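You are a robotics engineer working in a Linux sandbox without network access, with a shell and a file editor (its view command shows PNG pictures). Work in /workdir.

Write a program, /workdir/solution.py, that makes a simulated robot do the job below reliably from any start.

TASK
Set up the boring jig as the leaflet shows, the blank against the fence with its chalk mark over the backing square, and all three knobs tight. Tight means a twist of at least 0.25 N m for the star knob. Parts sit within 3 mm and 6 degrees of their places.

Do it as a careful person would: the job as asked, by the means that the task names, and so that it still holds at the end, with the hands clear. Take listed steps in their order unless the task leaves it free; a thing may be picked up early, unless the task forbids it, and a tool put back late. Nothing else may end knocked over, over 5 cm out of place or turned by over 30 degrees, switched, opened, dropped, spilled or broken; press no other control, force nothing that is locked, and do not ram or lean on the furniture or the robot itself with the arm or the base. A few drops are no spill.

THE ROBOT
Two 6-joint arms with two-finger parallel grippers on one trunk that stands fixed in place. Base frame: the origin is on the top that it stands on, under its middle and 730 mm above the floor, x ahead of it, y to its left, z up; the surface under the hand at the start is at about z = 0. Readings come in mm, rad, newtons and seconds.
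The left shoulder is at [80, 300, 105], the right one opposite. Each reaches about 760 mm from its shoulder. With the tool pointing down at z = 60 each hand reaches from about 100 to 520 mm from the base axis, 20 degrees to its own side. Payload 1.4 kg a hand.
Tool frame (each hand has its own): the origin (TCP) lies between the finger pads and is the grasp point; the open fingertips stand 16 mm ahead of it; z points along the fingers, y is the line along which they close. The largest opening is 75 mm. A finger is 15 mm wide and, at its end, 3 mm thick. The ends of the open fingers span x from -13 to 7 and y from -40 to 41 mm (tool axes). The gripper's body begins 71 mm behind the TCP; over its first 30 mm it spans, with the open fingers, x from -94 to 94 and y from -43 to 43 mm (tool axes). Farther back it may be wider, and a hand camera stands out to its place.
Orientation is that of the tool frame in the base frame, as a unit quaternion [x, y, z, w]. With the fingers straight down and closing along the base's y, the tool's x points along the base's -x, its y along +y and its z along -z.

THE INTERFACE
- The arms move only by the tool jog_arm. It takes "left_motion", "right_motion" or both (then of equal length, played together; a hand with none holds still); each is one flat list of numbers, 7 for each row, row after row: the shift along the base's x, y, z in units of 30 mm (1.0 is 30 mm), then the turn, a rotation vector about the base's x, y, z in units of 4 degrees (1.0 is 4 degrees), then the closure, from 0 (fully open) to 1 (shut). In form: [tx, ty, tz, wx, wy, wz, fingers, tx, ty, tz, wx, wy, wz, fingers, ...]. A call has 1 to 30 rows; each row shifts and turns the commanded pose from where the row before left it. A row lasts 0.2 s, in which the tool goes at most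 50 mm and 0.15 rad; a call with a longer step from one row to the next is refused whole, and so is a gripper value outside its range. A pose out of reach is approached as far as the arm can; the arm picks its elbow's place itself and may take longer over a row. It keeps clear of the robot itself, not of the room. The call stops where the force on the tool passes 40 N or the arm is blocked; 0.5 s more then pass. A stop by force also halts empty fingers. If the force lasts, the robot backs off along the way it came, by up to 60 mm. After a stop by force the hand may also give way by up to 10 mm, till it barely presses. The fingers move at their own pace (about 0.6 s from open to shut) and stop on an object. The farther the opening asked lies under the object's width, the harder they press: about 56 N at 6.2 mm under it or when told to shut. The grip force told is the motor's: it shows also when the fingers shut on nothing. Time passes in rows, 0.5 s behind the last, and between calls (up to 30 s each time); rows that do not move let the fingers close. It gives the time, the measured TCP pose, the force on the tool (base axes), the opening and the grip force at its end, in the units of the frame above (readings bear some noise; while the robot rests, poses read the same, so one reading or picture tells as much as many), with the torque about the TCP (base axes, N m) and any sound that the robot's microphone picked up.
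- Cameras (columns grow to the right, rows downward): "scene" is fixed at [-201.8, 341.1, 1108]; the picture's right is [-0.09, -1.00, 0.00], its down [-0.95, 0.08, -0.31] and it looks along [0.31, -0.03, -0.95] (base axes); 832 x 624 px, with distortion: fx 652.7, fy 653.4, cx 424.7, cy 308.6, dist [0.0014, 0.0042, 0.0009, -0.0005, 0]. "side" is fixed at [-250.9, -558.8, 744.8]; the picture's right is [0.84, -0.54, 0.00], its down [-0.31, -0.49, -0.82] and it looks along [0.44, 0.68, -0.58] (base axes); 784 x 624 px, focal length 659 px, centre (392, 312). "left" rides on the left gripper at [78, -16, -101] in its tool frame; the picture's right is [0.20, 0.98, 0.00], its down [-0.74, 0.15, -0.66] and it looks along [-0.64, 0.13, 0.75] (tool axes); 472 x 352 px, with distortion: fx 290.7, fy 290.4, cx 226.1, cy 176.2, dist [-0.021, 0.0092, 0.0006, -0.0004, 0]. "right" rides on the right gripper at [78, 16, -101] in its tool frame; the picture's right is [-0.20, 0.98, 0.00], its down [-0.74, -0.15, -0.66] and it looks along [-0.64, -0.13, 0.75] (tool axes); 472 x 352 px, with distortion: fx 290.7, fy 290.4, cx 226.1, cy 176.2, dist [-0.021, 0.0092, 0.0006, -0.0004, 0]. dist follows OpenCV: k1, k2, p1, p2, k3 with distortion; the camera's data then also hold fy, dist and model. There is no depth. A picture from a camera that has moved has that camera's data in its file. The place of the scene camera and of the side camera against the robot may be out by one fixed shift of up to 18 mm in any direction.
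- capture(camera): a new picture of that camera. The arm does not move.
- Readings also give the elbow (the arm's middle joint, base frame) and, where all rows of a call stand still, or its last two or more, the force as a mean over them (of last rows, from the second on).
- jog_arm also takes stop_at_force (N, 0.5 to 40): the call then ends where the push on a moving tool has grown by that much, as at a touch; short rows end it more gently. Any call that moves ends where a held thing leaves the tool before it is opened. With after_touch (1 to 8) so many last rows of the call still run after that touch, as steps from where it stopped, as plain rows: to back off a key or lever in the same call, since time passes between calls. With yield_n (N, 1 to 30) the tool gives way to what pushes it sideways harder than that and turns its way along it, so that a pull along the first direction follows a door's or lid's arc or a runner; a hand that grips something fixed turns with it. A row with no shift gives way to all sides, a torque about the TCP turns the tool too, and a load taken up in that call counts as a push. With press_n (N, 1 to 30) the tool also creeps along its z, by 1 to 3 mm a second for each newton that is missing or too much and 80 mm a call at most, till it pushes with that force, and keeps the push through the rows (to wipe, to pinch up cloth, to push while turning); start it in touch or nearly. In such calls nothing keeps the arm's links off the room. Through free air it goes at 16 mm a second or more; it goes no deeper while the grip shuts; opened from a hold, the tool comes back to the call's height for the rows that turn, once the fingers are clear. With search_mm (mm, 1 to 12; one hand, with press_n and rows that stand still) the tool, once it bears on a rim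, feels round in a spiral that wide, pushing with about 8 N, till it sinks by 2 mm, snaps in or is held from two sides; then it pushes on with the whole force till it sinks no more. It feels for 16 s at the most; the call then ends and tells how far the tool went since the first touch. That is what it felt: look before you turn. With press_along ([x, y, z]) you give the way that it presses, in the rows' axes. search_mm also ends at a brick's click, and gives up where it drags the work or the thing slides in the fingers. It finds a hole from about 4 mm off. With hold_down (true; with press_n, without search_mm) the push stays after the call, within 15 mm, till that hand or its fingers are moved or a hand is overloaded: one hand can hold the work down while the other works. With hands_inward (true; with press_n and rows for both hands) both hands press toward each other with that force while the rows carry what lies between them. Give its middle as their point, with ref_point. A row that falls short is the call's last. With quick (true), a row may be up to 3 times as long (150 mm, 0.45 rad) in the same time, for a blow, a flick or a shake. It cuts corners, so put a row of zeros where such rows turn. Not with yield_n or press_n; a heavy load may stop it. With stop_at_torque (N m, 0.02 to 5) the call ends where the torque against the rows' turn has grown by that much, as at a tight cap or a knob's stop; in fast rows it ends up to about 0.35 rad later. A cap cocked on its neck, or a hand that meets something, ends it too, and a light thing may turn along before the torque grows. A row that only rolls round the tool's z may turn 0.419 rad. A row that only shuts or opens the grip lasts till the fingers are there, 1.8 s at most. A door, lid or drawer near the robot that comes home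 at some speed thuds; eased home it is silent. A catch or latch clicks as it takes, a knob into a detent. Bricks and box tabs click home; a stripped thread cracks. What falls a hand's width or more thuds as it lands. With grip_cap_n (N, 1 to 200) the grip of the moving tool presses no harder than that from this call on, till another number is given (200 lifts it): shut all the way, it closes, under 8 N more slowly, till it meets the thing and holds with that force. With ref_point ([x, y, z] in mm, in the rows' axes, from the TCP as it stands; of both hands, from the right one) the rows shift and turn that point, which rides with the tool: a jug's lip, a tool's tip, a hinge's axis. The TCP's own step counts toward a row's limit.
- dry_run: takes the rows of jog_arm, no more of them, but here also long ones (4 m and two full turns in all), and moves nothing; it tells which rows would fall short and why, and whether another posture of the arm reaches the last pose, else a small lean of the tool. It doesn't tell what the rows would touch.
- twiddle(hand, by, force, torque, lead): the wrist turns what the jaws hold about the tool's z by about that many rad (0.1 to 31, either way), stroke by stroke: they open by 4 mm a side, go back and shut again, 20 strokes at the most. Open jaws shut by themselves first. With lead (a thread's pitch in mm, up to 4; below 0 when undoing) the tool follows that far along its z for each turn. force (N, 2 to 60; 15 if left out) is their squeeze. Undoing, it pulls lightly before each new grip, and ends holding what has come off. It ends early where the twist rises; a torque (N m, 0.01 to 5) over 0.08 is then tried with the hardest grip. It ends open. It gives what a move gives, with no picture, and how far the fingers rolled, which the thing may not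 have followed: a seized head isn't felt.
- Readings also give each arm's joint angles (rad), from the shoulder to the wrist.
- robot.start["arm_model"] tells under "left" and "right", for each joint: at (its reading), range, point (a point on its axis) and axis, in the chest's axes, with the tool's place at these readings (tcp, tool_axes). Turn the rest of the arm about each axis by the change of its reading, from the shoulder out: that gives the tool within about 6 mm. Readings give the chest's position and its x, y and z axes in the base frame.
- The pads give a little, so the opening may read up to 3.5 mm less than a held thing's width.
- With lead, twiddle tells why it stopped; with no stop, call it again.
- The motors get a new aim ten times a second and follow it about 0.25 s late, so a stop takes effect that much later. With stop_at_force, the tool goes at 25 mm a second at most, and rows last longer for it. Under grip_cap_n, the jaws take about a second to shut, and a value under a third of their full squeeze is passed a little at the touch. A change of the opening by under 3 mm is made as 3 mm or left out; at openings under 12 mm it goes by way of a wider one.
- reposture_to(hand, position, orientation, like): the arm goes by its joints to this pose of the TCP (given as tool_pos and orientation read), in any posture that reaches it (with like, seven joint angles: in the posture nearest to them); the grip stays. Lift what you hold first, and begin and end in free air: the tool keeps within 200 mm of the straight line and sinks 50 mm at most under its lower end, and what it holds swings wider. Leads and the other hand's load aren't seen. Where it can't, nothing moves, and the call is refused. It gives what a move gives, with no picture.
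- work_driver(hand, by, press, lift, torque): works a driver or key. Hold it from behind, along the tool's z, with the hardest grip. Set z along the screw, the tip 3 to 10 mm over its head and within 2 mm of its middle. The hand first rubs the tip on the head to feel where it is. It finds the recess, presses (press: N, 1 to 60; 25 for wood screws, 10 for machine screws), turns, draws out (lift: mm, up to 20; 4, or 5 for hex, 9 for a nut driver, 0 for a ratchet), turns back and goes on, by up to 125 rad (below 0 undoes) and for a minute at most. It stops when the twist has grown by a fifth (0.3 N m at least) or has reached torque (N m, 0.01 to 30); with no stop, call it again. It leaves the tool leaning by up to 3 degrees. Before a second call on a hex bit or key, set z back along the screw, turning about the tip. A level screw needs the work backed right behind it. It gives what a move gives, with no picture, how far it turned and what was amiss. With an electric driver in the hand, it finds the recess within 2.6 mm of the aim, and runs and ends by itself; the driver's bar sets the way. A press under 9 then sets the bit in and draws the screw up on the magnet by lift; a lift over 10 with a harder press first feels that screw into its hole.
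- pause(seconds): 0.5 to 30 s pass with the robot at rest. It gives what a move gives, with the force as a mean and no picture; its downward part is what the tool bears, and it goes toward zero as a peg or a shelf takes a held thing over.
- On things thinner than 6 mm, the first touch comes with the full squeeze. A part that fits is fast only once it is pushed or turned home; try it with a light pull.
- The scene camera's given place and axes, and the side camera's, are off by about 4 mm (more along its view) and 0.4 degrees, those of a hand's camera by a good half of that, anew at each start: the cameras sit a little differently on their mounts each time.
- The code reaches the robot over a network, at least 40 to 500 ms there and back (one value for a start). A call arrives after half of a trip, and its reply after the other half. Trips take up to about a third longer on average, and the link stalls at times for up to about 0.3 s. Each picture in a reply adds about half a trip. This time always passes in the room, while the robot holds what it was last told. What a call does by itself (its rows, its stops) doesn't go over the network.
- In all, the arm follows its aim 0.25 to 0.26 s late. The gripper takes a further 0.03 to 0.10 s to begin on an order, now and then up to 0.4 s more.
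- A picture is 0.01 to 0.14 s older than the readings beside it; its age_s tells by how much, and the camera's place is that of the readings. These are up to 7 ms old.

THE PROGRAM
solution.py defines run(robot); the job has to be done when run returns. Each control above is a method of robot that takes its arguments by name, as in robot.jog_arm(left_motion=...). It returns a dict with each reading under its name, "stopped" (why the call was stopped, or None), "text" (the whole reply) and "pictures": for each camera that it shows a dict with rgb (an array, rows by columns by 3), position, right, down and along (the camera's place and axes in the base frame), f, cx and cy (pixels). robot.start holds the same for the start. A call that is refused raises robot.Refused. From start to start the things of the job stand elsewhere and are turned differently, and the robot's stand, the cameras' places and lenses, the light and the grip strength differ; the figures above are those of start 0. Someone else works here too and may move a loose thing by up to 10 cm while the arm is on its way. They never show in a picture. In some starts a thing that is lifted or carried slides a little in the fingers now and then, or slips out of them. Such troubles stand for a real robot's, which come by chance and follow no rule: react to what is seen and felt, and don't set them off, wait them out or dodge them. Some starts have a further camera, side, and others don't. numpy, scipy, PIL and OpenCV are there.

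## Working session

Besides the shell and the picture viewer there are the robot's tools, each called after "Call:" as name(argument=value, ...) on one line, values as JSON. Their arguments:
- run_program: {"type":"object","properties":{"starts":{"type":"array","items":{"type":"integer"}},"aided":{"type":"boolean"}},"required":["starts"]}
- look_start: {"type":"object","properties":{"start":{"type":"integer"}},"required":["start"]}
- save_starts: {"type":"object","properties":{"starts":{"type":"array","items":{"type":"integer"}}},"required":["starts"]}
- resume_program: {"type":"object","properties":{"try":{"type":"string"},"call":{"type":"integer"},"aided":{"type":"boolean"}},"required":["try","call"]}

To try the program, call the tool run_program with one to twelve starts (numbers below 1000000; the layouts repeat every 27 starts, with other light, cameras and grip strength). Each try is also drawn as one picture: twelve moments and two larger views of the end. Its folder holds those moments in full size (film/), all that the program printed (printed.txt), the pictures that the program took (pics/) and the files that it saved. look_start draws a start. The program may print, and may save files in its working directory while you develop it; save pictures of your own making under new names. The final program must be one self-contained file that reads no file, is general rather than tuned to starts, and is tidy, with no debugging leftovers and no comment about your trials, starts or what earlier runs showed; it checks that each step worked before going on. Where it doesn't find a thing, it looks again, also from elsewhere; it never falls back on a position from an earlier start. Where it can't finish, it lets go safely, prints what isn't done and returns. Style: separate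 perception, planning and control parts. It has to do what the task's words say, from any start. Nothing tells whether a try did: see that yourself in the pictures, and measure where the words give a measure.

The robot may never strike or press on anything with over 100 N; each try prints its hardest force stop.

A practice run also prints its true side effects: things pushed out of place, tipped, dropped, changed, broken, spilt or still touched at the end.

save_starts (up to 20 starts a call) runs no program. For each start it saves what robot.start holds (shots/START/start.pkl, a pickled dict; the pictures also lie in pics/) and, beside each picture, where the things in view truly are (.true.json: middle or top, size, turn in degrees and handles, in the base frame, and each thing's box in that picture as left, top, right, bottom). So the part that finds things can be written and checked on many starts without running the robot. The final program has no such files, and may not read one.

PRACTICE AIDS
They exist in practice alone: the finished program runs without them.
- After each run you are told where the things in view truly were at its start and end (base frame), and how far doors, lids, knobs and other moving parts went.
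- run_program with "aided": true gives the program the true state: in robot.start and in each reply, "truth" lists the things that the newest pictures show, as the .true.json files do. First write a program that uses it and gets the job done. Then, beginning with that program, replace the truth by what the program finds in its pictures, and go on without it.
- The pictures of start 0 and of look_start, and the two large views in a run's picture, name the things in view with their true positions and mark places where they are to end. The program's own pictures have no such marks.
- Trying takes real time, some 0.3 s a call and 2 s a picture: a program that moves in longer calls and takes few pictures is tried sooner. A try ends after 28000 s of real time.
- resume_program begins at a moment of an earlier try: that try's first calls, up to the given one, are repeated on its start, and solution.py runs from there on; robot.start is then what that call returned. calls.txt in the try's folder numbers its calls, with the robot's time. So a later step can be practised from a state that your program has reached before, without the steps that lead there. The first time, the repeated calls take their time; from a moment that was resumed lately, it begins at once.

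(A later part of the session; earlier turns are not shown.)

```bash
cd /workdir && cat src/A_skills.py
```

```text
# ======================================================================================
# Control: going and looking
# ======================================================================================

class Scout:
    """Moves the arms through free air and looks at things."""

    def __init__(self, robot):
        self.robot = robot
        self.world = World()
        self.arms = [Arm(robot, side) for side in SIDES]
        self.eyes = Eyes(robot, self.arms, self.world)
        self.planner = Planner(self.arms, self.world)
        for arm in self.arms:
            arm.model.mount = inverse(arm.read_pose) @ camera_pose(robot.start["pictures"][arm.side])

    def route(self, arm, goal):
        return self.planner.route(arm, goal, max(arm.opening, arm.asked_opening), arm.load_points)

    def go(self, arm, goal):
        """Travels to a joint pose; the other arm makes way if it has to."""
        path = self.route(arm, goal) if self.planner.apart(arm, goal) > 40 else None
        if path is None:
            self.park(self.planner.other(arm))
            path = self.route(arm, goal)
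        if path is None or self.planner.apart(arm, goal) < 15:
            raise Trouble("there is no free way for the arm")
        arm.travel(path)

    def park(self, arm, choice=0):
        poses = self.planner.parking(arm)
        for goal in poses[choice:] + poses[:choice]:
            if np.abs(goal - arm.joints).max() < 0.05:
                return
            path = self.route(arm, goal)
            if path:
                return arm.travel(path)

    def open_wide(self, arm):
        """Opens the fingers fully, after rising as far as it takes for them to have room."""
        if arm.asked_opening < FULL_OPENING:
            rise = self.planner.headroom(arm)
            if rise:
                arm.glide(shifted(arm.tool, UP * rise))
            arm.grip(FULL_OPENING)

    def view_from(self, arm, tool):
        """Takes the open hand to a pose and gives its camera's view."""
        self.open_wide(arm)
        self.go(arm, arm.joints_for(tool))
        return self.eyes.hand_view(arm)

    def prepare(self, arm):
        """Calibrates an arm before its first work; tells whether that was needed."""
        if arm.model.calibrated:
            return False
        self.open_wide(arm)
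        shots = []
        for goal in self.planner.calibration_poses(arm):
            with contextlib.suppress(Trouble):
                self.go(arm, goal)
                shots.append(self.eyes.shot(arm))
        if not shots or not self.eyes.calibrate(arm, shots):
            raise Trouble(f"the {arm.side} hand's camera did not find the base")
        return True

    def views_of(self, point, subject=None):
        """Hand camera views of a point from one viewpoint after another, each unlike those before it."""
        def effort(arm):
            return np.linalg.norm(point[:2] - shoulder(arm.sign)[:2]) + (0 if arm.model.calibrated else 300)

        for arm in sorted(self.arms, key=effort):
            if arm.load is None and effort(arm) < 700 and next(self.planner.viewpoints(arm, point, left_out=[subject]), None):
                self.prepare(arm)
                self.open_wide(arm)
                tried = []
                for _, goal in self.planner.viewpoints(arm, point, left_out=[subject]):
                    eye = arm.model.tool(goal) @ arm.model.mount
                    if len(tried) < 4 and all(distance(eye, other) > 70 for other in tried):
                        tried.append(eye)
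                        with contextlib.suppress(Trouble):
                            self.go(arm, goal)
                            yield self.eyes.hand_view(arm)

    def inspect(self, thing):
        """Looks closely at a loose thing; if no hand's camera gets a view of it, that is left to the hand that comes for it."""
        views = 0
        for view in itertools.islice(self.views_of(thing.T[:3, 3], thing), 2):
            views += 1
            if self.eyes.study(view, thing):
                return
        if views:
            self.world.forget(thing)
            raise Trouble(f"the {thing.kind.name} is not where it was")

    def find_base(self, arm):
        """Seeks the base anew with the fixed cameras."""
        self.park(arm)
        for camera in self.eyes.corrections:
            seen = self.eyes.base_in(self.eyes.fixed_view(camera), self.world.base.T, 130)
            log('  find base', camera, None if seen is None else difference(seen, self.world.base.T))  #DEV
            if seen is not None:
                return self.world.set_base(levelled(seen, BASE_HEIGHT))
        raise Trouble("the base is not to be seen")

    def check(self, arm, part):
        """Makes sure by sight that a part is in its seat; if it is not, it counts as loose again."""
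        doubts = []
        for view in itertools.islice(itertools.chain([self.eyes.hand_view(arm)], self.views_of(part.T[:3, 3], part)), 3):
            seen = self.eyes.seen_at(view, part) if self.eyes.track_base(view) else None
            snap(view, 'check', [(part.kind.shape, part.T)] + ([(part.kind.shape, seen.T)] if seen else []), self.eyes.blockers(part))  #DEV
            if seen and seen.support and in_place(seen.T, part.T):
                return
            doubts += [seen] if seen else []
        if len(doubts) > 1:
            part.T, part.seat = max(doubts, key=lambda seen: seen.support).T, None
            raise Trouble(f"the {part.kind.name} is not in its seat")


# ======================================================================================
# Control: handling things
# ======================================================================================

# Where to try a part that does not go in at once, round by round: along and across the fingers' faces.
PECKS = (((0, 0), (0, 0), (.9, 0), (-.9, 0)), ((0, 0), (0, .9), (0, -.9), (1.7, 0), (-1.7, 0)),
         ((0, 0), (1, 1), (-1, -1), (1, -1), (-1, 1)), ((0, 0), (2.6, 0), (-2.6, 0), (0, 1.7), (0, -1.7)))
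PRESS = 7  # how far the soft arm aims beyond what it is to touch


class Hands(Scout):
    """Takes, puts, pushes and screws."""

    # ---- taking

    def come_over(self, arm, thing, tool, rise):
        """Brings the open hand over a tool pose at a thing and looks; gives that pose for where the thing then is."""
        before = thing.T
        self.planner.shunned.append(tool)
        view = self.view_from(arm, shifted(tool, UP * rise))
        if thing.seat is not None:
            if not self.eyes.track_base(view):
                self.find_base(arm)
                raise Trouble("the base does not show clearly")
        elif not self.eyes.study(view, thing):
            raise Trouble(f"the {thing.kind.name} is not under the hand")
        thing.T = nearest_alike(thing.kind, thing.T, before)
        if not in_place(thing.T, before, 12, 15):
            self.planner.shunned.pop()
            raise Trouble(f"the {thing.kind.name} has moved")
        return thing.T @ inverse(before) @ tool

    def come_down(self, arm, tool, rise, opening):
        """Lowers the fingers to a tool pose."""
        arm.grip(opening)
        arm.settle(shifted(tool, UP * rise * 0.6), 1, 2)
        arm.creep(tool)
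        if distance(arm.tool, tool) > 3.5:
            arm.glide(shifted(tool, UP * rise))
            raise Trouble("the fingers met something on their way down")

    def take(self, thing, plan):
        arm, grasp = plan.arm, plan.grasp
        rise = pick_rise(thing, thing.T @ grasp.T)
        tool = self.come_over(arm, thing, thing.T @ grasp.T, rise)
        self.come_down(arm, tool, rise, plan.opening)
        held = inverse(arm.tool) @ thing.T
        arm.grip(0)
        log('    gripped', arm.opening, grasp.width, arm.reply[arm.side + '_grip_force'])  #DEV
        if not -6.5 < arm.opening - grasp.width < 4.5:
            self.withdraw(arm, plan.opening, rise)
            raise Trouble(f"the fingers did not close on the {thing.kind.name}")
        self.planner.shunned.pop()
        self.world.forget(thing)
        arm.hold(thing, shifted(held, (0, inverse(grasp.T)[1, 3] - held[1, 3], 0)))
        arm.glide(shifted(tool, UP * rise))

    def withdraw(self, arm, opening, rise):
        """Opens a little, rises clear and opens fully."""
        arm.grip(opening)
        arm.glide(shifted(arm.tool, UP * rise))
        self.open_wide(arm)

    # ---- putting

    def goal(self, plan, nudge=offset()):
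        """The tool pose that brings the held thing to its stop, or to an offset from that."""
        base = self.world.base.T
        return base @ nudged(plan.stop, nudge) @ inverse(plan.arm.held)

    def sight(self, plan, closely):
        """Looks at the base and, if closely, at how the thing lies in the fingers; tells whether the base showed."""
        arm = plan.arm
        kind, view = arm.load.kind, self.eyes.hand_view(arm)
        arm.load.T = arm.tool @ arm.held
        found = not plan.step.touch or self.eyes.track_base(view, arm.load.solids())
        if closely:
            fit = self.eyes.in_hand(view, arm)
            if fit.support > 0.3:
                arm.held = nearest_alike(kind, inverse(arm.tool) @ fit.T, arm.held)
        snap(view, 'sight' if found else 'lost', [(kind.shape, arm.tool @ arm.held), (BASE.shape, self.world.base.T)], self.world.fitted())  #DEV
        return found

    def hover(self, plan):
        """Brings the held thing over its place and looks, anew if the place turns out to be elsewhere."""
        arm, rise = plan.arm, UP * (plan.depth + LOOK_RISE)
        for _ in range(3):
            above = shifted(self.goal(plan), rise)
            if not in_place(arm.tool, above, 8, 8):
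                self.go(arm, arm.joints_for(above))
            checkpoint(self, plan=plan)  #DEV
            if not self.sight(plan, closely=True):
                self.find_base(arm)
            elif distance(shifted(self.goal(plan), rise), above) < 14:
                return
        raise Trouble(f"the place of the {arm.load.kind.name} does not show clearly")

    def above_touch(self, plan):
        """How far the held thing is above the height at which it can first touch."""
        return (plan.arm.tool - self.goal(plan))[2, 3] - plan.depth

    def take_as_touching(self, plan):
        """Moves the held thing along the camera's line of sight, which pictures leave open, so that it just touches."""
        arm = plan.arm
        ray = arm.tool[:3, :3] @ (arm.model.mount - arm.held)[:3, 3]
        arm.held = inverse(arm.tool) @ shifted(arm.tool @ arm.held, -ray * (self.above_touch(plan) + 0.2) / ray[2])

    def gauge(self, plan):
        """Sets the held thing down just beside its place, to learn by touch how it lies in the fingers."""
        arm, goal = plan.arm, self.goal(plan)
        beside = shifted(goal, UP * plan.depth + goal[:3, 1] * np.copysign(6, -goal[:3, 1] @ self.world.base.T[:3, 1]))
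        arm.ease(shifted(beside, UP * 6))
        for press in (PRESS - 1, PRESS + 4):
            arm.ease(shifted(beside, -UP * press), 4)
            log('    gauge', (arm.tool - beside)[:3, 3], arm.force)  #DEV
            if self.above_touch(plan) > 3 - press:
                self.take_as_touching(plan)
                break
        arm.glide(shifted(arm.tool, UP * 5))

    def enter(self, plan, spots, gauged):
        """Pecks at one spot after another until the held thing sinks in or its thread takes; tells whether it did."""
        arm = plan.arm
        for i, spot in enumerate(spots):
            def touch():
                goal = self.goal(plan)
                return shifted(goal, spot[0] * np.cross(goal[:3, 1], UP) + spot[1] * goal[:3, 1] + UP * plan.depth)

            arm.settle(shifted(touch(), UP * 3.5), 0.6 if i else 1.5, 2)
            if not i:
                self.sight(plan, closely=False)
                if np.abs(arm.tool - touch())[:2, 3].max() > 0.5:
                    arm.settle(shifted(touch(), UP * 3.5), 0.6, 2)
            arm.ease(shifted(touch(), -UP * PRESS), 4)
            log('    peck', spot, (arm.tool - touch())[:3, 3], arm.force)  #DEV
            if gauged and self.above_touch(plan) > 0.6:
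                self.take_as_touching(plan)
            elif plan.step.kind is KNOB:
                arm.play(arm.aims(swung(shifted(touch(), -UP * 4), (self.world.base.T @ plan.stop)[:3, 3], angle)
                                  for angle in np.linspace(0, plan.step.onward[-1][2], 13)[1:]), stop_at_torque=0.35)
                if not arm.lifts_freely():
                    return True
                continue
            elif self.above_touch(plan) < -min(2.5, 0.55 * plan.depth):
                return True
            arm.glide(shifted(arm.tool, UP * 4))
        return False

    def lower(self, plan):
        """Lowers a thing that has entered its place; tells whether it came near enough to its stop."""
        arm, goal = plan.arm, self.goal(plan)
        for _ in range(int(plan.depth / 8) + 3):
            before = (arm.tool - goal)[2, 3]
            if before < 0.6:
                break
            arm.ease(shifted(goal, UP * max(before - 9, -3)), 4)
            log('    lower', (arm.tool - goal)[:3, 3], arm.force)  #DEV
            if before - (arm.tool - goal)[2, 3] < 0.3:
                break
        return (arm.tool - goal)[2, 3] < plan.step.leeway

    def let_go(self, arm, seat=None):
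        """Leaves the held thing where it is, fitted at a seat or else loose."""
        thing, arm.load = arm.load, None
        thing.T, thing.seat = arm.tool @ arm.held if seat is None else self.world.base.T @ seat, seat
        self.world.things.append(thing)
        arm.glide(shifted(arm.tool, UP * 0.5))
        self.withdraw(arm, max(arm.width + 1.5, arm.opening + 1.5) + RELEASE, pick_rise(thing, arm.tool))

    def lay_down(self, plan):
        """Sets the held thing down loose at the plan's stop."""
        thing = plan.arm.load
        self.hover(plan)
        self.lower(plan)
        self.let_go(plan.arm)
        thing.T = pose((self.world.base.T @ plan.step.seat)[:3, :3], thing.T[:3, 3])

    def put(self, plan):
        """Brings the held thing to its seat, a knob onto the start of its thread, and lets go."""
        arm, step, kind = plan.arm, plan.step, plan.step.kind
        gauged = kind.shape.radius < 60
        self.planner.shunned.append(self.goal(plan))
        for spots in PECKS:
            self.hover(plan)
            if gauged:
                self.gauge(plan)
            if self.enter(plan, spots, gauged) and (kind is KNOB or self.lower(plan)):
                break
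            arm.ease(shifted(arm.tool, UP * (LOOK_RISE - self.above_touch(plan))))
        else:
            raise Trouble(f"the {kind.name} does not go into its place")
        self.planner.shunned.pop()
        if kind is KNOB:  # under a twist, the fingers come to lie on two lobes each
            closing = self.world.base.T[:3, :3].T @ arm.tool[:3, 1]
            yaw = np.arctan2(-closing[0], closing[1]) + (30 * DEG if arm.opening > 39 else 0)
            return self.let_go(arm, pose(rot_z(yaw), plan.stop[:3, 3]))
        last = offset()
        for last in step.onward:
            arm.glide(self.goal(plan, last), 2.5)
            log('    onward', difference(arm.tool, self.goal(plan, last))[3:], arm.force)  #DEV
        if kind is PIN:  # pushed outward, the pins leave the blank the most room
            arm.ease(self.goal(plan, offset(x=2.5 * np.sign(plan.stop[0, 3]))))
        end = nudged(plan.stop, last)
        self.let_go(arm, shifted(end, UP * (step.seat - end)[2, 3]))

    def free_hand(self, plan):
        """After a trouble: lays down what the hand still holds, or notes about where it fell."""
        arm, thing = plan.arm, plan.arm.load
        with contextlib.suppress(Trouble):
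            arm.width = arm.opening
            if arm.opening > 1 and arm.lifts_freely():
                arm.glide(shifted(arm.tool, UP * np.clip(LOOK_RISE - self.above_touch(plan), 0, 55)))
                return self.lay_down(self.planner.way_back(plan))
        if arm.load:
            with contextlib.suppress(Trouble):
                at = (arm.tool @ arm.held)[:3, 3]
                fall = apply(arm.tool @ arm.held, thing.kind.points)[:, 2].min() - self.world.floors(at)[0]
                if arm.opening > 1:
                    arm.glide(shifted(arm.tool, -UP * (fall + 2)), stop_at_force=10)
                else:
                    arm.held = inverse(arm.tool) @ shifted(arm.tool @ arm.held, -UP * fall)
            self.let_go(arm)

    def carry(self, thing, plan, to_seat):
        """Takes a thing and puts it in its seat or lays it down; come what may, the hand ends empty."""
        try:
            self.take(thing, plan)
            self.put(plan) if to_seat else self.lay_down(plan)
        finally:
            if plan.arm.load:
                log('FREE HAND', plan.arm.opening, repr(sys.exc_info()[1]))  #DEV
                self.free_hand(plan)

    # ---- pushing and screwing

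    def push(self, thing, push, beyond=0):
        """Pushes a thing with shut fingers; aiming beyond the end of its way presses it against what stops it."""
        arm, before = push.arm, thing.T
        start = self.come_over(arm, thing, push.start, PUSH_RISE)
        shift = (thing.T @ inverse(before))[:3, :3] @ push.shift
        try:
            self.come_down(arm, start, PUSH_RISE, 0)
            arm.glide(shifted(start, shift + unit(shift) * (PUSH_GAP + beyond)), 3)
            log('    pushed', (arm.tool - start)[:3, 3] @ unit(shift) - PUSH_GAP - np.linalg.norm(shift), arm.force)  #DEV
            thing.T = shifted(thing.T, shift)
            self.planner.shunned.pop()
            arm.glide(shifted(arm.tool, -unit(shift) * 7))
            arm.glide(shifted(arm.tool, UP * PUSH_RISE))
        finally:
            self.open_wide(arm)

    def push_home(self, part, seat):
        """Pushes a part on the base against the fence; gives the arm that did it."""
        shift = self.world.base.T[:3, 1] * max((seat - part.seat)[1, 3], 1)
        while True:
            push = self.planner.push(part, shift, asides=(0, 10, 20))
            if push is None:
                raise Trouble(f"the fingers have no room to push the {part.kind.name}")
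            if not self.prepare(push.arm):
                break
        self.push(part, push, beyond=6)
        part.seat, part.T = seat, self.world.base.T @ seat
        return push.arm

    def tighten(self, knob, seat):
        """Runs a knob that is on its thread down to the seat and tightens it."""
        while True:
            wrench = self.planner.wrench(knob)
            if wrench is None:
                raise Trouble("the wrist has no room to turn the star knob")
            arm, grasp, span = wrench
            if not self.prepare(arm):
                break
        log(' wrench', arm.side, grasp.pitch, np.degrees(span))  #DEV
        rise = pick_rise(knob, knob.T @ grasp.T)
        tool = self.come_over(arm, knob, knob.T @ grasp.T, rise)
        self.come_down(arm, tool, rise, KNOB_OPENING)
        screwing = Screwing(arm, tool, knob.T[:3, 3], span, (knob.seat - seat)[2, 3])
        try:
            screwing.finish()
        finally:
            knob.seat = nudged(knob.seat, offset(z=-screwing.sunk(screwing.turned), yaw=screwing.angle / DEG))
            knob.T = self.world.base.T @ knob.seat
            self.withdraw(arm, KNOB_OPENING, rise)


class Screwing:
    """Turns a knob down its stud stroke by stroke; angles count from the pose in which it is first gripped."""
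    LOBE = 60 * DEG
    TIGHT = 0.6  # N m as read; the wrist's own friction makes up about 0.15 of it

    def __init__(self, arm, tool, centre, span, length):
        self.arm, self.tool, self.centre, self.length = arm, tool, centre, length
        self.low, self.high = span
        self.angle = self.turned = 0.

    def sunk(self, turned):
        return min(turned / (2 * np.pi) * THREAD_PITCH, self.length)

    def swing(self, angle, holding, **options):
        """Turns the hand to an angle; tells whether it got there."""
        steps = np.linspace(0, angle - self.angle, int(abs(angle - self.angle) / 0.135) + 2)[1:]
        poses = [shifted(swung(self.tool, self.centre, self.angle + step), -UP * self.sunk(self.turned - holding * step))
                 for step in steps]
        done = self.arm.play(self.arm.aims(poses), **options)
        if not done:
            angle += turn_of(self.arm.tool[:3, :3] @ poses[-1][:3, :3].T)[2]
            angle += 2 * np.pi * (angle < self.low - 0.2)
        self.turned += holding * (self.angle - angle)
        self.angle = angle
        log('    swing', done, np.degrees(angle), self.turned / 2 / np.pi, (self.arm.tool - self.tool)[:3, 3], self.arm.torque[2], self.arm.opening)  #DEV
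        return done

    def grip(self):
        """Goes back by whole lobes as far as the wrist can, and grips."""
        self.arm.grip(KNOB_OPENING)
        lobes = (self.high - self.angle + 0.02) // self.LOBE
        if lobes > 0 and not self.swing(self.angle + lobes * self.LOBE, False):
            raise Trouble("the hand was stopped on its way round the star knob")
        if distance(self.arm.aim, self.arm.read_pose) > 7:
            self.arm.rest()
            self.swing(self.angle, False)
        self.arm.grip(0)
        if not 33 < self.arm.opening < 44:
            raise Trouble("the fingers did not close on the star knob")

    def finish(self):
        """Runs the knob down in long strokes until the twist rises, then tightens it in short steps."""
        self.grip()
        snug, twists = False, [0.]
        while self.turned < 2 * np.pi * (self.length / THREAD_PITCH + 3):
            if self.angle - self.low < 9 * DEG:
                self.grip()
            if snug:
                self.swing(self.angle - 7 * DEG, True)
                twists.append(self.arm.torque[2])
                if twists[-1] > self.TIGHT and twists[-2] > 0.7 * self.TIGHT:
                    return self.swing(self.angle + 4 * DEG, True)
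                snug = len(twists) < 6 or max(twists[-3:]) > 0.3
            else:
                snug, twists = not self.swing(self.low, True, stop_at_torque=0.3), [0.]
        raise Trouble("the star knob does not get tight")
```

```bash
cd /workdir && cat src/B_job.py src/9_arm.py
```

```text
# ======================================================================================
# Control: the job
# ======================================================================================

class Job:
    """Works through the leaflet."""
    ATTEMPTS = 7

    def __init__(self, robot):
        self.hands = Hands(robot)
        self.world, self.eyes, self.planner = self.hands.world, self.hands.eyes, self.hands.planner
        self.steps = leaflet_steps()
        self.parts = {}  # by step, the part that was last brought to it
        self.done = 0

    def first_views(self):
        """The views of the fixed cameras that show the base; if none does, the arms are moved out of their way."""
        eyes, world = self.eyes, self.world
        for choice in (None, 0, 6):
            for arm in self.hands.arms if choice is not None else ():
                self.hands.park(arm, choice)
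            views = []
            for camera in eyes.fixed_cameras:
                view = eyes.fixed_view(camera, self.hands.robot.start["pictures"][camera] if choice is None else None)
                seen = eyes.base_in(view, world.base and world.base.T)
                if seen is not None:
                    if world.base is None:
                        world.set_base(levelled(seen, BASE_HEIGHT))
                    eyes.register(camera, view, seen)
                    views.append(view)
            if views:
                return views
        raise Trouble("the base is not to be seen")

    def survey(self):
        """Finds the base, the leaflet and all parts, and calibrates the nearer arm."""
        eyes, world = self.eyes, self.world
        views = self.first_views()
        eyes.find_leaflet(views)
        for view in views:
            eyes.scan(view, eyes.missing())
        arm = min(self.hands.arms, key=lambda arm: np.linalg.norm(shoulder(arm.sign) - world.base.T[:3, 3] - (0, 60, 0)))
        self.persist(self.hands.prepare, arm)
        for view, _, _ in itertools.islice(self.outlooks(), len(views)):
            eyes.scan(view, STOCK)
        self.search([kind for kind in STOCK if kind is not HOLDER])
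        log('survey', [(t.kind.name[-5:], *t.T[:3, 3].astype(int).tolist(), round(float(t.merit), 2)) for t in world.things], [k.name for k in eyes.missing()])  #DEV

    def outlooks(self):
        """Views in which to seek, as (view, middle, radius): of the fixed cameras first, then of the hands."""
        base = self.world.base.T[:3, 3]
        for choice in (0, 6):
            for arm in self.hands.arms:
                if abs(shoulder(arm.sign)[1] - base[1]) < 520:
                    with contextlib.suppress(Trouble):
                        self.hands.park(arm, choice)
            for camera in self.eyes.corrections:
                yield self.eyes.fixed_view(camera), None, (310, 480)
        for x, y in ((-190, 0), (-190, -170), (-190, 170), (0, 260), (190, 260), (160, 0), (0, 0), (0, -280),
                     (160, -280), (-190, -340), (-190, 340), (0, 420)):
            with contextlib.suppress(Trouble):
                for view in itertools.islice(self.hands.views_of(base + (x, y, -BASE_HEIGHT)), 1):
                    yield view, base + (x, y, 0), 150

    def search(self, kinds):
        """Looks from one place after another until none of the kinds is missing."""
        def lacking():
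            return [kind for kind in self.eyes.missing() if kind in kinds]

        for view, middle, radius in self.outlooks() if lacking() else ():
            self.eyes.scan(view, self.eyes.missing(), middle, radius)
            self.eyes.scan(view, lacking(), middle, radius, thorough=True)
            snap(view, 'search', [(t.kind.shape, t.T) for t in self.world.things])  #DEV
            log('  search', [kind.name for kind in lacking()])  #DEV
            if not lacking():
                return

    def choose(self, kind):
        """The loose thing of a kind that promises the least trouble."""
        if not self.world.loose(kind):
            self.search([kind])
        if not self.world.loose(kind):
            raise Trouble(f"no {kind.name} is to be seen")
        thing = max(self.world.loose(kind), key=lambda thing: thing.T[2, 2] + thing.merit / 10 - 0.4 * thing.attempts)
        thing.attempts += 1
        return thing

    def bring(self, step):
        """Takes a part to its seat, by way of pushes and stopovers if one grasp does not do; gives the arm that did it."""
        hands = self.hands
        thing = self.parts[step] = self.choose(step.kind)
        for _ in range(8):
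            hands.inspect(thing)
            move = self.planner.next_move(thing, step) or self.planner.haul(thing)
            if move is None:
                raise Trouble(f"no grasp reaches the {step.kind.name}")
            log(' plan', move.arm.side, *((move.grasp.pitch, move.cost, move.opening, move.step is step, move.depth, move.stop[:3, 3]) if isinstance(move, Plan) else ('haul', move.shift)))  #DEV
            if hands.prepare(move.arm):
                continue
            if isinstance(move, Push):
                hands.push(thing, move)
                continue
            hands.carry(thing, move, to_seat=move.step is step)
            if thing.seat is not None:
                return move.arm
        raise Trouble(f"the {step.kind.name} does not get to its place")

    def fit(self, step):
        """Does what is left of a step, and checks it by the twist of a knob or else by sight."""
        part = self.parts.get(step)
        if step.kind is BLANK and part and part.seat is None and in_place(part.T, self.world.base.T @ step.seat, 14, 8):
            part.seat = inverse(self.world.base.T) @ levelled(part.T, BASE_HEIGHT + step.seat[2, 3])
        arm = self.bring(step) if part is None or part.seat is None else self.planner.nearest_arm(part)
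        part = self.parts[step]
        if step.kind is KNOB:
            return self.hands.tighten(part, step.seat)
        if step.kind is BLANK:
            arm = self.hands.push_home(part, step.seat)
        self.hands.check(arm, part)

    def persist(self, action, subject):
        """Does something, anew after a trouble."""
        for attempts_left in reversed(range(self.ATTEMPTS)):
            try:
                return action(subject)
            except Trouble as trouble:
                log('TROUBLE', trouble)  #DEV
                if not attempts_left:
                    raise
                print(f"Trying again: {trouble}.")

    def work(self):
        if self.world.base is None:  #DEV
            self.survey()  #DEV
        #FINAL self.survey()
        for step in self.steps[self.done:]:
            if self.done in (SKIP(self) if callable(SKIP) else SKIP):  #DEV
                self.done += 1  #DEV
                continue  #DEV
            checkpoint(self.hands, done=self.done)  #DEV
            log('STEP', step.name)  #DEV
            self.planner.shunned.clear()
            self.persist(self.fit, step)
            self.done += 1

    def clear_hands(self):
        for arm in self.hands.arms:
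            with contextlib.suppress(Trouble):
                self.hands.open_wide(arm)
                if arm.model.calibrated:
                    self.hands.park(arm)


def run(robot):
    job = Job(robot)
    try:
        job.work()
        print("The jig is set up.")
    except Trouble as trouble:
        print(f"Stopped: {trouble}. Not done: {', '.join(step.name for step in job.steps[job.done:])}.")
    finally:
        job.clear_hands()
# ======================================================================================
# Control: one arm
# ======================================================================================

class Trouble(Exception):
    """A step did not work out; it may be tried again."""


class Arm:
    """Moves one arm by true tool poses and keeps its latest readings."""
    SHAKE = np.array([.6, .5, -.5, .5, .5, .5]) * DEG

    def __init__(self, robot, side):
        self.robot, self.side, self.sign = robot, side, SIDES[side]
        self.model = ArmModel(self.sign)
        self.slack, self.swing = 0., robot.start[side + "_joint angles"][0]
        self.read(robot.start)
        self.aim = self.read_pose
        self.trim, self.lessons = np.zeros(6), 0
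        self.asked_opening = FULL_OPENING
        self.load, self.held, self.width = None, None, 0.

    def read(self, reply):
        """Takes in a reply; the tool's position refines the joint angles, which come coarsely rounded."""
        self.posture = [float(angle) for angle in reply[self.side + "_joint angles"]]
        q = np.delete(self.posture, 2)
        slopes = position_slopes(q, self.sign)
        miss = reply[self.side + "_tool_pos"] - link_frames(q, self.sign)[6][:3, 3]
        q = q + slopes.T @ np.linalg.solve(slopes @ slopes.T + 1e4 * np.eye(3), miss)
        self.read_pose = link_frames(q, self.sign)[6]
        play = self.model.SWING_PLAY
        self.slack, self.swing = np.clip(self.slack - (q[0] - self.swing), -play, play), q[0]
        self.joints = q + np.r_[self.slack, np.zeros(5)]
        self.opening = reply[self.side + "_opening"]
        self.force = np.array(reply[self.side + "_contact_force"])
        self.torque = np.array(reply[self.side + "_torque"])
        self.reply = reply  #DEV

    @property
    def tool(self):
        return self.model.tool(self.joints)

    @property
    def load_points(self):
        """Points on the held thing in the tool frame, or None."""
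        return self.load and apply(self.held, self.load.kind.points)

    def hold(self, thing, T):
        """Notes that the fingers have closed on a thing, which lies at T in the tool frame."""
        self.load, self.held, self.width = thing, T, self.opening

    @property
    def aim_joints(self):
        q = solve_joints(self.aim, self.sign)
        return self.joints if q is None else q

    def joints_for(self, T):
        q = self.model.joints_for(T)
        if q is None:
            raise Trouble("a pose is out of reach")
        return q

    def rows(self, path, opening):
        """The motion argument that leads from the present aim through joint poses, and the aim that it ends at."""
        rows, aim = [], self.aim
        for q in path:
            T = link_frames(q, self.sign)[6]
            step, aim = difference(T, aim), T
            rows += [*step[3:] / 30, *step[:3] / (4 * DEG), 1 - opening / FULL_OPENING]
        return {self.side + "_motion": [float(value) for value in rows]}, aim

    def may_reach(self, above, q, opening):
        """Asks the robot whether its guard lets the arm come down to a pose."""
        over = np.r_[above[0], 0, 1.6, 1.45, np.pi / 2, above[5]]
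        path = np.vstack([np.linspace(self.aim_joints, over, 5)[1:], np.linspace(over, above, 4)[1:],
                          np.linspace(above, q + (q - above) * 0.1, 3)[1:]])
        answer = self.robot.dry_run(**self.rows(path, opening)[0])
        log('    dry run', answer["text"][:90])  #DEV
        return f" {len(path)} (" not in answer["text"]

    def play(self, path, **options):
        """Sends the arm through joint poses, one to a row; tells whether it ran to the end."""
        for first in range(0, len(path), 30):
            part, start = path[first:first + 30], self.aim_joints
            motion, aim = self.rows(part, self.asked_opening)
            try:
                reply = self.robot.jog_arm(**motion, **options)
            except self.robot.Refused as refusal:
                raise Trouble(f"a move was refused ({refusal})") from refusal
            self.read(reply)
            done = not reply["stopped"] and distance(aim, self.read_pose) < 25
            if done:
                self.aim = aim
            elif "measured one" in (reply["stopped"] or ""):
                self.aim = self.read_pose
            else:  # the aim has stayed on the path, as far along it as the arm got
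                trail = np.vstack([np.linspace(a, b, 10) for a, b in zip([start, *part], part)])
                q = min(trail, key=lambda q: np.linalg.norm(q - self.trim - self.joints))
                self.aim = link_frames(q, self.sign)[6]
            if not done: log('   stopped:', reply["stopped"], distance(aim, self.read_pose), self.force)  #DEV
            if self.load and self.opening < self.width - 6:
                raise Trouble(f"the {self.load.kind.name} has slipped")
            if not done:
                return False
        return True

    def arrive(self, path):
        """Plays a path and ends it with a fading shake, so that friction and play leave the joints at their aims."""
        done = self.play(path[:-1] + [path[-1] + self.SHAKE * (-1) ** k * (1 - k / 6) for k in range(7)])
        self.slack, self.joints = 0., np.r_[self.swing, self.joints[1:]]
        return done

    def travel(self, waypoints):
        """Moves through joint waypoints in free air."""
        path, start = [], self.aim_joints
        for q in waypoints:
            q = q + self.trim
            probes = [link_frames(start + (q - start) * k / 8, self.sign)[6] for k in range(9)]
            steps = np.array([difference(b, a) for a, b in zip(probes, probes[1:])])
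            longest = max(np.linalg.norm(steps[:, 3:], axis=1).max() / 34,
                          np.linalg.norm(steps[:, :3], axis=1).max() / 0.115)
            path += list(np.linspace(start, q, int(8 * longest) + 2)[1:])
            start = q
        if not self.arrive(path):
            self.rest()
            raise Trouble("the arm was stopped on its way")
        log('    travel', len(path), (self.aim - self.read_pose)[:3, 3])  #DEV
        self.lessons = 0
        self.learn(waypoints[-1])

    def learn(self, goal):
        """Trims the aims by what the joints are short of a goal in free air, more warily each time."""
        if distance(self.aim, self.read_pose) > 12:
            self.trim, self.lessons = np.zeros(6), 0
            self.rest()
        else:
            change = (goal - self.joints) * max(1 / (self.lessons + 1.6), 0.25)
            self.trim = np.clip(self.trim + np.clip(change, -0.6 * DEG, 0.6 * DEG), -1.5 * DEG, 1.5 * DEG)
            self.lessons += 1

    def rest(self):
        """Commands the pose that the arm is in, so that the aim is known again."""
        log('   adrift', (self.aim - self.read_pose)[:3, 3], self.force)  #DEV
        self.aim = self.read_pose
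        with contextlib.suppress(self.robot.Refused):
            self.read(self.robot.reposture_to(
                hand=self.side, position=self.aim[:3, 3].tolist(), like=self.posture,
                orientation=Rotation.from_matrix(self.aim[:3, :3]).as_quat().tolist()))
            log('   rested', (self.aim - self.read_pose)[:3, 3])  #DEV

    def aims(self, poses):
        return [self.joints_for(T) + self.trim for T in poses]

    def line(self, T, pace):
        """The joint aims along a straight line from where the tool is to T."""
        start = self.tool
        step = difference(T, start)
        count = int(max(np.linalg.norm(step[3:]) / pace, np.linalg.norm(step[:3]) / 0.1)) + 1
        return self.aims(nudged(start, step * k / count) for k in range(1, count + 1))

    def glide(self, T, pace=10., **options):
        """Moves the tool along a straight line; tells whether it ran to the end."""
        return self.play(self.line(T, pace), **options)

    def ease(self, T, pace=10.):
        return self.arrive(self.line(T, pace))

    def settle(self, T, tolerance=0.7, tries=3):
        """Brings the tool to T in free air."""
        for _ in range(tries):
            self.ease(T)
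            miss = (T - self.tool)[:3, 3]
            log('    settle', miss, np.degrees(self.trim))  #DEV
            self.learn(self.joints_for(T))
            if np.linalg.norm(miss * (1, 1, 0.5)) < tolerance:
                break

    def creep(self, T, tolerance=1.3):
        """Brings the tool to T and makes up what it is short by plain steps, which friction keeps from overshooting."""
        self.ease(T)
        aim = T
        for _ in range(3):
            miss = (T - self.tool)[:3, 3]
            log('    creep', miss, self.force)  #DEV
            if np.linalg.norm(miss) < tolerance:
                break
            aim = shifted(aim, np.clip(miss, -2.5, 2.5))
            self.play(self.aims([aim]))

    def lifts_freely(self):
        """Pulls upward lightly; tells whether the hand rose, and stops pulling if it did not."""
        before = self.tool
        self.glide(shifted(before, UP * 7), 4)
        log('    pull', (self.tool - before)[:3, 3], self.force, self.torque[2], self.opening)  #DEV
        if (self.tool - before)[2, 3] > 2.7:
            return True
        self.glide(before)
        return False

    def grip(self, opening):
        if opening != self.asked_opening:
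            self.asked_opening = float(np.clip(opening, 0, FULL_OPENING))
            self.play([self.aim_joints])
```

```bash
cd /workdir && cat src/8_planning.py | head -330
```

```text
# ======================================================================================
# Planning
# ======================================================================================

def offset(x=0., y=0., z=0., yaw=0.):
    """A nudge by so many mm and degrees."""
    return np.array([0, 0, yaw * DEG, x, y, z])


@dataclass(eq=False)
class Step:
    """One part to fit.

    seat: its pose in the base's frame. touch: how far above the seat it can first touch.
    stops: the offsets from the seat to which it may be lowered, the best first.
    onward: offsets from that stop through which it is then led before it is let go.
    leeway: how far above its stop it may stay.
    ground: what the fingers must clear there.
    """
    kind: Kind
    seat: np.ndarray
    touch: float
    where: str = ""
    stops: tuple = (offset(),)
    onward: tuple = ()
    leeway: float = 2.
    ground: list = field(default_factory=lambda: BASE.shape.solids)

    @property
    def name(self):
        return f"{self.where} {self.kind.name}".strip()


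THREAD_LENGTH, THREAD_PITCH = 5.4, 1.25
LOOK_RISE = 13  # how far above its first touch a held part is looked at
RELEASE = 6  # how much wider than a part the fingers open to let it go
PUSH_GAP, PUSH_RISE = 5, 45  # how far behind a thing the fingers come down to push it, and from how high
KNOB_OPENING = 56  # at which the fingers can go round a knob


def leaflet_steps():
    """The parts in the leaflet's order.

    The blank comes down askew, clear of the pins, and is swung in between them to a finger's width from the fence.
    """
    def pair(kind, places, z, touch, **details):
        return [Step(kind, pose(at=(*place, z)), touch, where, **details) for place, where in zip(places, ("left", "right"))]

    thread = dict(stops=(offset(z=THREAD_LENGTH),), onward=(offset(yaw=-45), offset(yaw=-90)))
    return [Step(SQUARE, pose(at=(*POCKET, -6)), 12, ground=FINGER_NOTCHES + BASE.shape.solids[1:]),
            Step(FENCE, pose(at=(0, FENCE_STUDS[0][1], 15)), 40),
            *pair(WASHER, FENCE_STUDS, 31.5, 10, stops=(offset(z=3),), leeway=4),
            *pair(KNOB, FENCE_STUDS, 45, 7, **thread),
            *pair(PIN, INNER_HOLES, 2, 16, stops=(offset(), offset(z=7)), leeway=3),
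            Step(HEEL, pose(at=(*HEEL_POCKET, 9)), 4),
            Step(BLANK, pose(at=(5, 10.4, 11)), 22, stops=(offset(-0.5, -21.3, 1.5, 12),), leeway=3,
                 onward=(offset(3.5, 1.9, 0, -1), offset(1.9, 5.4, 0, -6), offset(0.5, 9.3, 0, -12),
                         offset(0.5, 9.3, -2.5, -12))),
            Step(BAR, pose(rot_z(np.pi / 2), (*CLAMP_STUD, 29)), 21),
            Step(KNOB, pose(at=(*CLAMP_STUD, 48)), 7, "clamp", **thread)]


def alike_poses(kind, T):
    """The poses in which a thing looks as it does at T."""
    count = kind.folds or 24
    flips = [np.eye(3)] if kind in (KNOB, PIN, BLANK) else [np.eye(3), rot_x(np.pi)]
    return [T @ pose(rot_z(2 * np.pi * k / count) @ flip) for flip in flips for k in range(count)]


def nearest_alike(kind, T, other):
    """Of the poses that look like T, the one that is turned the least against another."""
    T = max(alike_poses(kind, T), key=lambda option: np.trace(option[:3, :3].T @ other[:3, :3]))
    return T if kind.folds else pose(aligning(other[:3, 2], T[:3, 2]) @ other[:3, :3], T[:3, 3])


def tidied(kind, T):
    """The same placement, named so that the thing's z points up and a round thing's y lies level."""
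    if kind not in (KNOB, PIN, BLANK) and T[2, 2] < -0.5:
        T = T @ pose(rot_x(np.pi))
    if not kind.folds:
        T = T @ pose(rot_z(np.arctan2(T[2, 1], T[2, 0]) if abs(T[2, 2]) < 0.95 else -yaw_of(T)))
    return T


@dataclass(eq=False)
class Grasp:
    """The tool's pose in a thing's frame, the width it closes on and how much it is disliked."""
    T: np.ndarray
    width: float
    pitch: float
    cost: float


def make_grasps(widths, tips, pitches=(0, 12, -12, 24, -24, 35, -35, 45, -43), liked=0, shifts=(0,)):
    """Grasps from above: widths by yaw, the fingertips' heights in the thing, and leans toward the camera."""
    corners = np.array([(7, 0, 16.4), (-5.6, 0, 16.4)])
    grasps = []
    for (yaw, width), (rank, tip), pitch, shift in itertools.product(widths.items(), enumerate(tips), pitches, shifts):
        R = rot_z(yaw * DEG) @ TOOL_DOWN @ rot_y(-pitch * DEG)
        height = tip - ((corners - PINCH) @ R[2]).min()
        at = rot_z(yaw * DEG) @ (shift, 0, height) - R @ PINCH
        grasps.append(Grasp(pose(R, at), width, pitch, abs(pitch - liked) / 20 + rank + ((shift - shifts[0]) / 16) ** 2))
    return grasps


def side_grasps(widths, height):
    """Grasps from the side and from below, at a height on the axis of a thing that may have fallen over."""
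    turns = [(rot_z(yaw * DEG) @ TOOL_DOWN @ rot_y(-pitch * DEG), width, pitch)
             for yaw, width in widths.items() for pitch in range(60, 301, 15)]
    return [Grasp(pose(R, UP * height - R @ PINCH), width, pitch, 2.5) for R, width, pitch in turns]


def face_grasps(width):
    """Grasps of a knob that stands on edge, by its top and the end of its hub."""
    turns = [rot_z(spin * DEG) @ rot_x(np.pi / 2) @ rot_z(flip) for spin in range(0, 360, 15) for flip in (0, np.pi)]
    return [Grasp(pose(R, R @ (0, 0, -15)), width, 90, 3.5) for R in turns]


def all_round(width, step=15):
    return dict.fromkeys(range(0, 360, step), width)


PINCH = np.array([-1, 0, 10.])  # the point between the pads that a grasp brings to the thing's middle
KNOB_WIDTHS = {yaw: 38 if yaw % 60 == 0 else 42 for yaw in range(0, 360, 30)}
GRASPS = {
    SQUARE: make_grasps(all_round(50, 90), (-3,), shifts=(-2, 15, -15)),
    FENCE: make_grasps(all_round(40, 180), (-8,), (0, 8, 16, 24, -12, 35, -24), liked=16, shifts=(8, 25, -15, 50, -40)),
    WASHER: make_grasps(all_round(24), (-5, -2.5)),
    KNOB: make_grasps(KNOB_WIDTHS, (0.5, 4)) + side_grasps(KNOB_WIDTHS, 5) + face_grasps(24),
    PIN: make_grasps(all_round(20), (2, 6)) + side_grasps(all_round(20), 7),
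    HEEL: make_grasps({0: 24, 90: 36, 180: 24, 270: 36}, (-4,)),
    BLANK: make_grasps(all_round(46, 180), (-4,), shifts=(0, -15, 15, -45, 45)),
    BAR: make_grasps(all_round(28, 180), (-4,), shifts=(0, -15, 15, -35, 35)),
}


@dataclass
class Plan:
    """How one arm takes a thing to its stop, a pose in the base's frame at or near the step's seat."""
    arm: object
    grasp: Grasp
    opening: float
    step: Step
    stop: np.ndarray
    cost: float
    origin: np.ndarray

    @property
    def depth(self):
        """How far the thing sinks from its first touch to the stop."""
        return self.step.touch - self.stop[2, 3] + self.step.seat[2, 3]


@dataclass
class Push:
    """A push with shut fingers: the tool's pose just behind the thing, and how the thing is to shift."""
    arm: object
    start: np.ndarray
    shift: np.ndarray


def from_above(tool, steepest=56):
    """Whether the tool leans by less than so many degrees and closes about level."""
    return tool[2, 2] < -np.cos(steepest * DEG) and abs(tool[2, 1]) < 0.35


def pick_rise(thing, tool):
    """How far above its grasp the hand waits and looks."""
    top = apply(thing.T, thing.kind.shape.corners)[:, 2].max()
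    return max(top + 14 - apply(tool, (0, 0, 16.4))[2], 26)


def ball_gap(a, b):
    return (np.linalg.norm(a[:, None, :3] - b[:, :3], axis=2) - a[:, 3:] - b[:, 3]).min()


class Planner:
    """Chooses grasps, viewpoints and free paths."""

    def __init__(self, arms, world):
        self.arms, self.world = arms, world
        self.random = np.random.default_rng(0)
        self.shunned = []  # tool poses at which something went wrong

    def obstacles(self, *left_out):
        return self.world.solids(*left_out) + self.world.walls + STAND

    def clearance(self, arm, q, opening, solids, load=None, floor=0., other_arm=True):
        """The room left round an arm at the given joints; load is a set of points in the tool frame."""
        frames = arm.model.frames(q)
        spheres = arm_balls(frames, arm.sign)
        upper = len(LINK_BALLS[arm.sign][1])
        hand = [finger_points(opening)] + ([] if load is None else [load])
        hand = np.vstack([np.c_[points, np.zeros(len(points))] for points in hand]
                         + [np.c_[PALM_POINTS, np.full(len(PALM_POINTS), 5)]])
        hand[:, :3] = apply(frames[6], hand[:, :3])
        body = np.vstack([hand, spheres[upper:] + (0, 0, 0, 4)])
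        points, radii = body[:, :3], body[:, 3]
        room = min((points[:, 2] - radii).min() - floor, 40)
        low, high = (points - radii[:, None]).min(0), (points + radii[:, None]).max(0)
        for solid in solids:
            if max((solid.low - high).max(), (low - solid.high).max()) < room:
                room = min(room, (solid.gap(points) - radii).min())
        ends = np.vstack([hand[::7], spheres[-len(LINK_BALLS[arm.sign][6]):]])
        room = min(room, ball_gap(ends, spheres[:upper]))
        return min(room, self.apart(arm, q) - 10) if other_arm else room

    def apart(self, arm, q):
        """The gap between an arm at the given joints and the other arm."""
        other = self.other(arm)
        return ball_gap(self.arm_spheres(arm, q), self.arm_spheres(other, other.joints))

    def other(self, arm):
        return self.arms[1 - self.arms.index(arm)]

    def nearest_arm(self, thing):
        return min(self.arms, key=lambda arm: distance(arm.tool, thing.T) + (0 if arm.model.calibrated else 1000))

    @staticmethod
    def arm_spheres(arm, q):
        frames = arm.model.frames(q)
        hand = np.vstack([balls((-45, 0, -80), (-25, 0, -60), 80), balls((0, 0, -10), (0, 0, -10), 50)])
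        return np.vstack([arm_balls(frames, arm.sign), np.c_[apply(frames[6], hand[:, :3]), hand[:, 3]]])

    # ---- paths

    def lifted(self, arm, q, height, load):
        """Joints that bring the lowest point of the hand and its load up to a height, leaning out if need be."""
        tool = arm.model.tool(q)
        points = np.vstack([finger_points(FULL_OPENING)[::5]] + ([] if load is None else [load]))
        if apply(tool, points)[:, 2].min() >= height:
            return q
        across = np.cross(unit(np.r_[tool[:2, 3] - shoulder(arm.sign)[:2], 0]), UP)
        for lean, back in ((0, 0), (6, 0), (12, 0), (20, 0), (20, 30), (30, 60)):
            T = nudged(tool, np.r_[across * lean * DEG, back * np.cross(across, UP)])
            result = arm.model.joints_for(shifted(T, UP * (height - apply(T, points)[:, 2].min())))
            if result is not None:
                return result
        return None

    def route(self, arm, goal, opening, load=None, left_out=(), other_arm=True):
        """Joint waypoints of a free path from where the arm is to the goal, as low as may be, or None."""
        solids = self.obstacles(*left_out) + GUARDED
        margin = 12 if arm.model.calibrated else 30

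        def room(q):
            return self.clearance(arm, q, opening, solids, load, other_arm=other_arm)

        def free(path):
            for a, b in zip(path, path[1:]):
                count = int(np.abs((b - a) * (500, 450, 330, 240, 170, 130)).sum() / 18) + 1
                need = min(margin, room(a) - 1.5, room(b) - 1.5)
                if any(room(a + (b - a) * k / count) < need for k in range(1, count)):
                    return False
            return all(room(q) > min(margin, room(path[0]), room(path[-1])) - 1.5 for q in path[1:-1])

        start = arm.joints
        if distance(arm.tool, arm.model.tool(goal)) < 50 and free([start, goal]):
            return [goal]
        ends = []
        for height in (50, 72, 100, 125, 160)[0 if arm.model.calibrated else 2:]:
            a, b = self.lifted(arm, start, height, load), self.lifted(arm, goal, height, load)
            if a is not None and b is not None and free([start, a]) and free([b, goal]):
                ends.append((a, b))
                if free([a, b]):
                    return [a, b, goal]
        for attempt in range(120 if ends else 0):
            a, b = ends[-1 - attempt % min(len(ends), 2)]
            via = np.array([0, 0.05, 1.35, 1.45, np.pi / 2, 0]) + self.random.normal(size=6) * min(attempt / 60, 0.4)
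            shares = self.random.random(2) if attempt else (0.5, 0.5)
            via[[0, 5]] += (a + (b - a) * shares[0])[0], (a + (b - a) * shares[1])[5]
            via = np.clip(via, JOINT_LOW + 0.05, JOINT_HIGH - 0.05)
            first, last = np.r_[a[0], via[1:]], np.r_[b[0], via[1:]]
            for path in ([a, via, b], [a, first, last, b]):
                if min(room(q) for q in path[1:-1]) > margin and free(path):
                    return path + [goal]
        return None

    def parking(self, arm):
        """Joint poses in which an arm is drawn in and out of the way, the best first."""
        poses = [np.array([-swing * DEG, lift, elbow, 1.5, np.pi / 2, 0])
                 for swing in (50, 30, 10, -15, -40) for lift, elbow in ((-0.15, 1.6), (-0.5, 1.9))]
        solids = self.obstacles()
        return [q for q in poses if self.clearance(arm, q, FULL_OPENING, solids, arm.load_points, other_arm=False) > 35]

    def headroom(self, arm):
        """How far the hand has to rise before its fingers can open fully."""
        solids, openings = self.obstacles(), np.linspace(arm.opening, FULL_OPENING, 4)
        for rise in range(0, 72, 8):
            q = arm.model.joints_for(shifted(arm.tool, UP * rise))
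            if q is None:
                return max(rise - 8, 0)
            if all(self.clearance(arm, q, opening, solids, other_arm=False) > 5 for opening in openings):
                break
        return rise

    # ---- viewpoints

    def viewpoints(self, arm, point, ranges=(200, 250, 160), leans=(0, 18, -18, 35, -35), margin=15, left_out=()):
        """(cost, joints) from which the hand's camera has a point in plain view above the fingers."""
        mount = arm.model.mount
        sight = mount[:3, :3] @ unit(np.array([0, -0.3, 1]))
        solids = self.obstacles() + GUARDED
        blockers = [solid for solid in self.world.solids(*left_out) + STAND if solid.gap(point) > 0]
        out = unit(np.r_[point[:2] - shoulder(arm.sign)[:2], 0])
        options = []
        for yaw, lean, length in itertools.product(np.arange(0, 360, 30) * DEG, leans, ranges):
            R = turn(np.cross(out, UP) * lean * DEG) @ rot_z(yaw) @ TOOL_DOWN
            T = pose(R, point - R @ (mount[:3, 3] + length * sight))
            q = arm.model.joints_for(T)
            if q is not None and joint_room(q) > 0.03 and T[2, 3] > 55:
                slant = angle_between(R @ sight, -UP)
                options.append((abs(slant - 25 * DEG) * 2 + abs(length - ranges[0]) / 60 + abs(q[5]) * 0.25
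                                + 0.15 * np.abs(q - arm.joints).sum(), q))
        for cost, q in sorted(options, key=lambda option: option[0]):
            eye = apply(arm.model.tool(q), mount[:3, 3])
            if (not any(solid.hides(eye, point[None], 1)[0] for solid in blockers)
                    and self.clearance(arm, q, FULL_OPENING, solids, other_arm=False) > margin):
                yield cost, q

    def calibration_poses(self, arm, count=9):
        """Joint poses that show the base and differ from each other as much as they can."""
        base = self.world.base
        options = [option for spot in ((-70, 0), (0, -10), (70, 0))
                   for option in self.viewpoints(arm, apply(base.T, (*spot, 0)), (220, 280), (0, 15, -15, 30, 45), 36,
                                                 self.world.things) if option[0] < 3.4 and option[1][1] > -0.7]
        if not options:
            return []
        poses = np.array([q for _, q in sorted(options, key=lambda option: option[0])])
        scaled, chosen = poses * (2, 1.5, 1.5, 1.2, 2.5, 0.7), [0]
```

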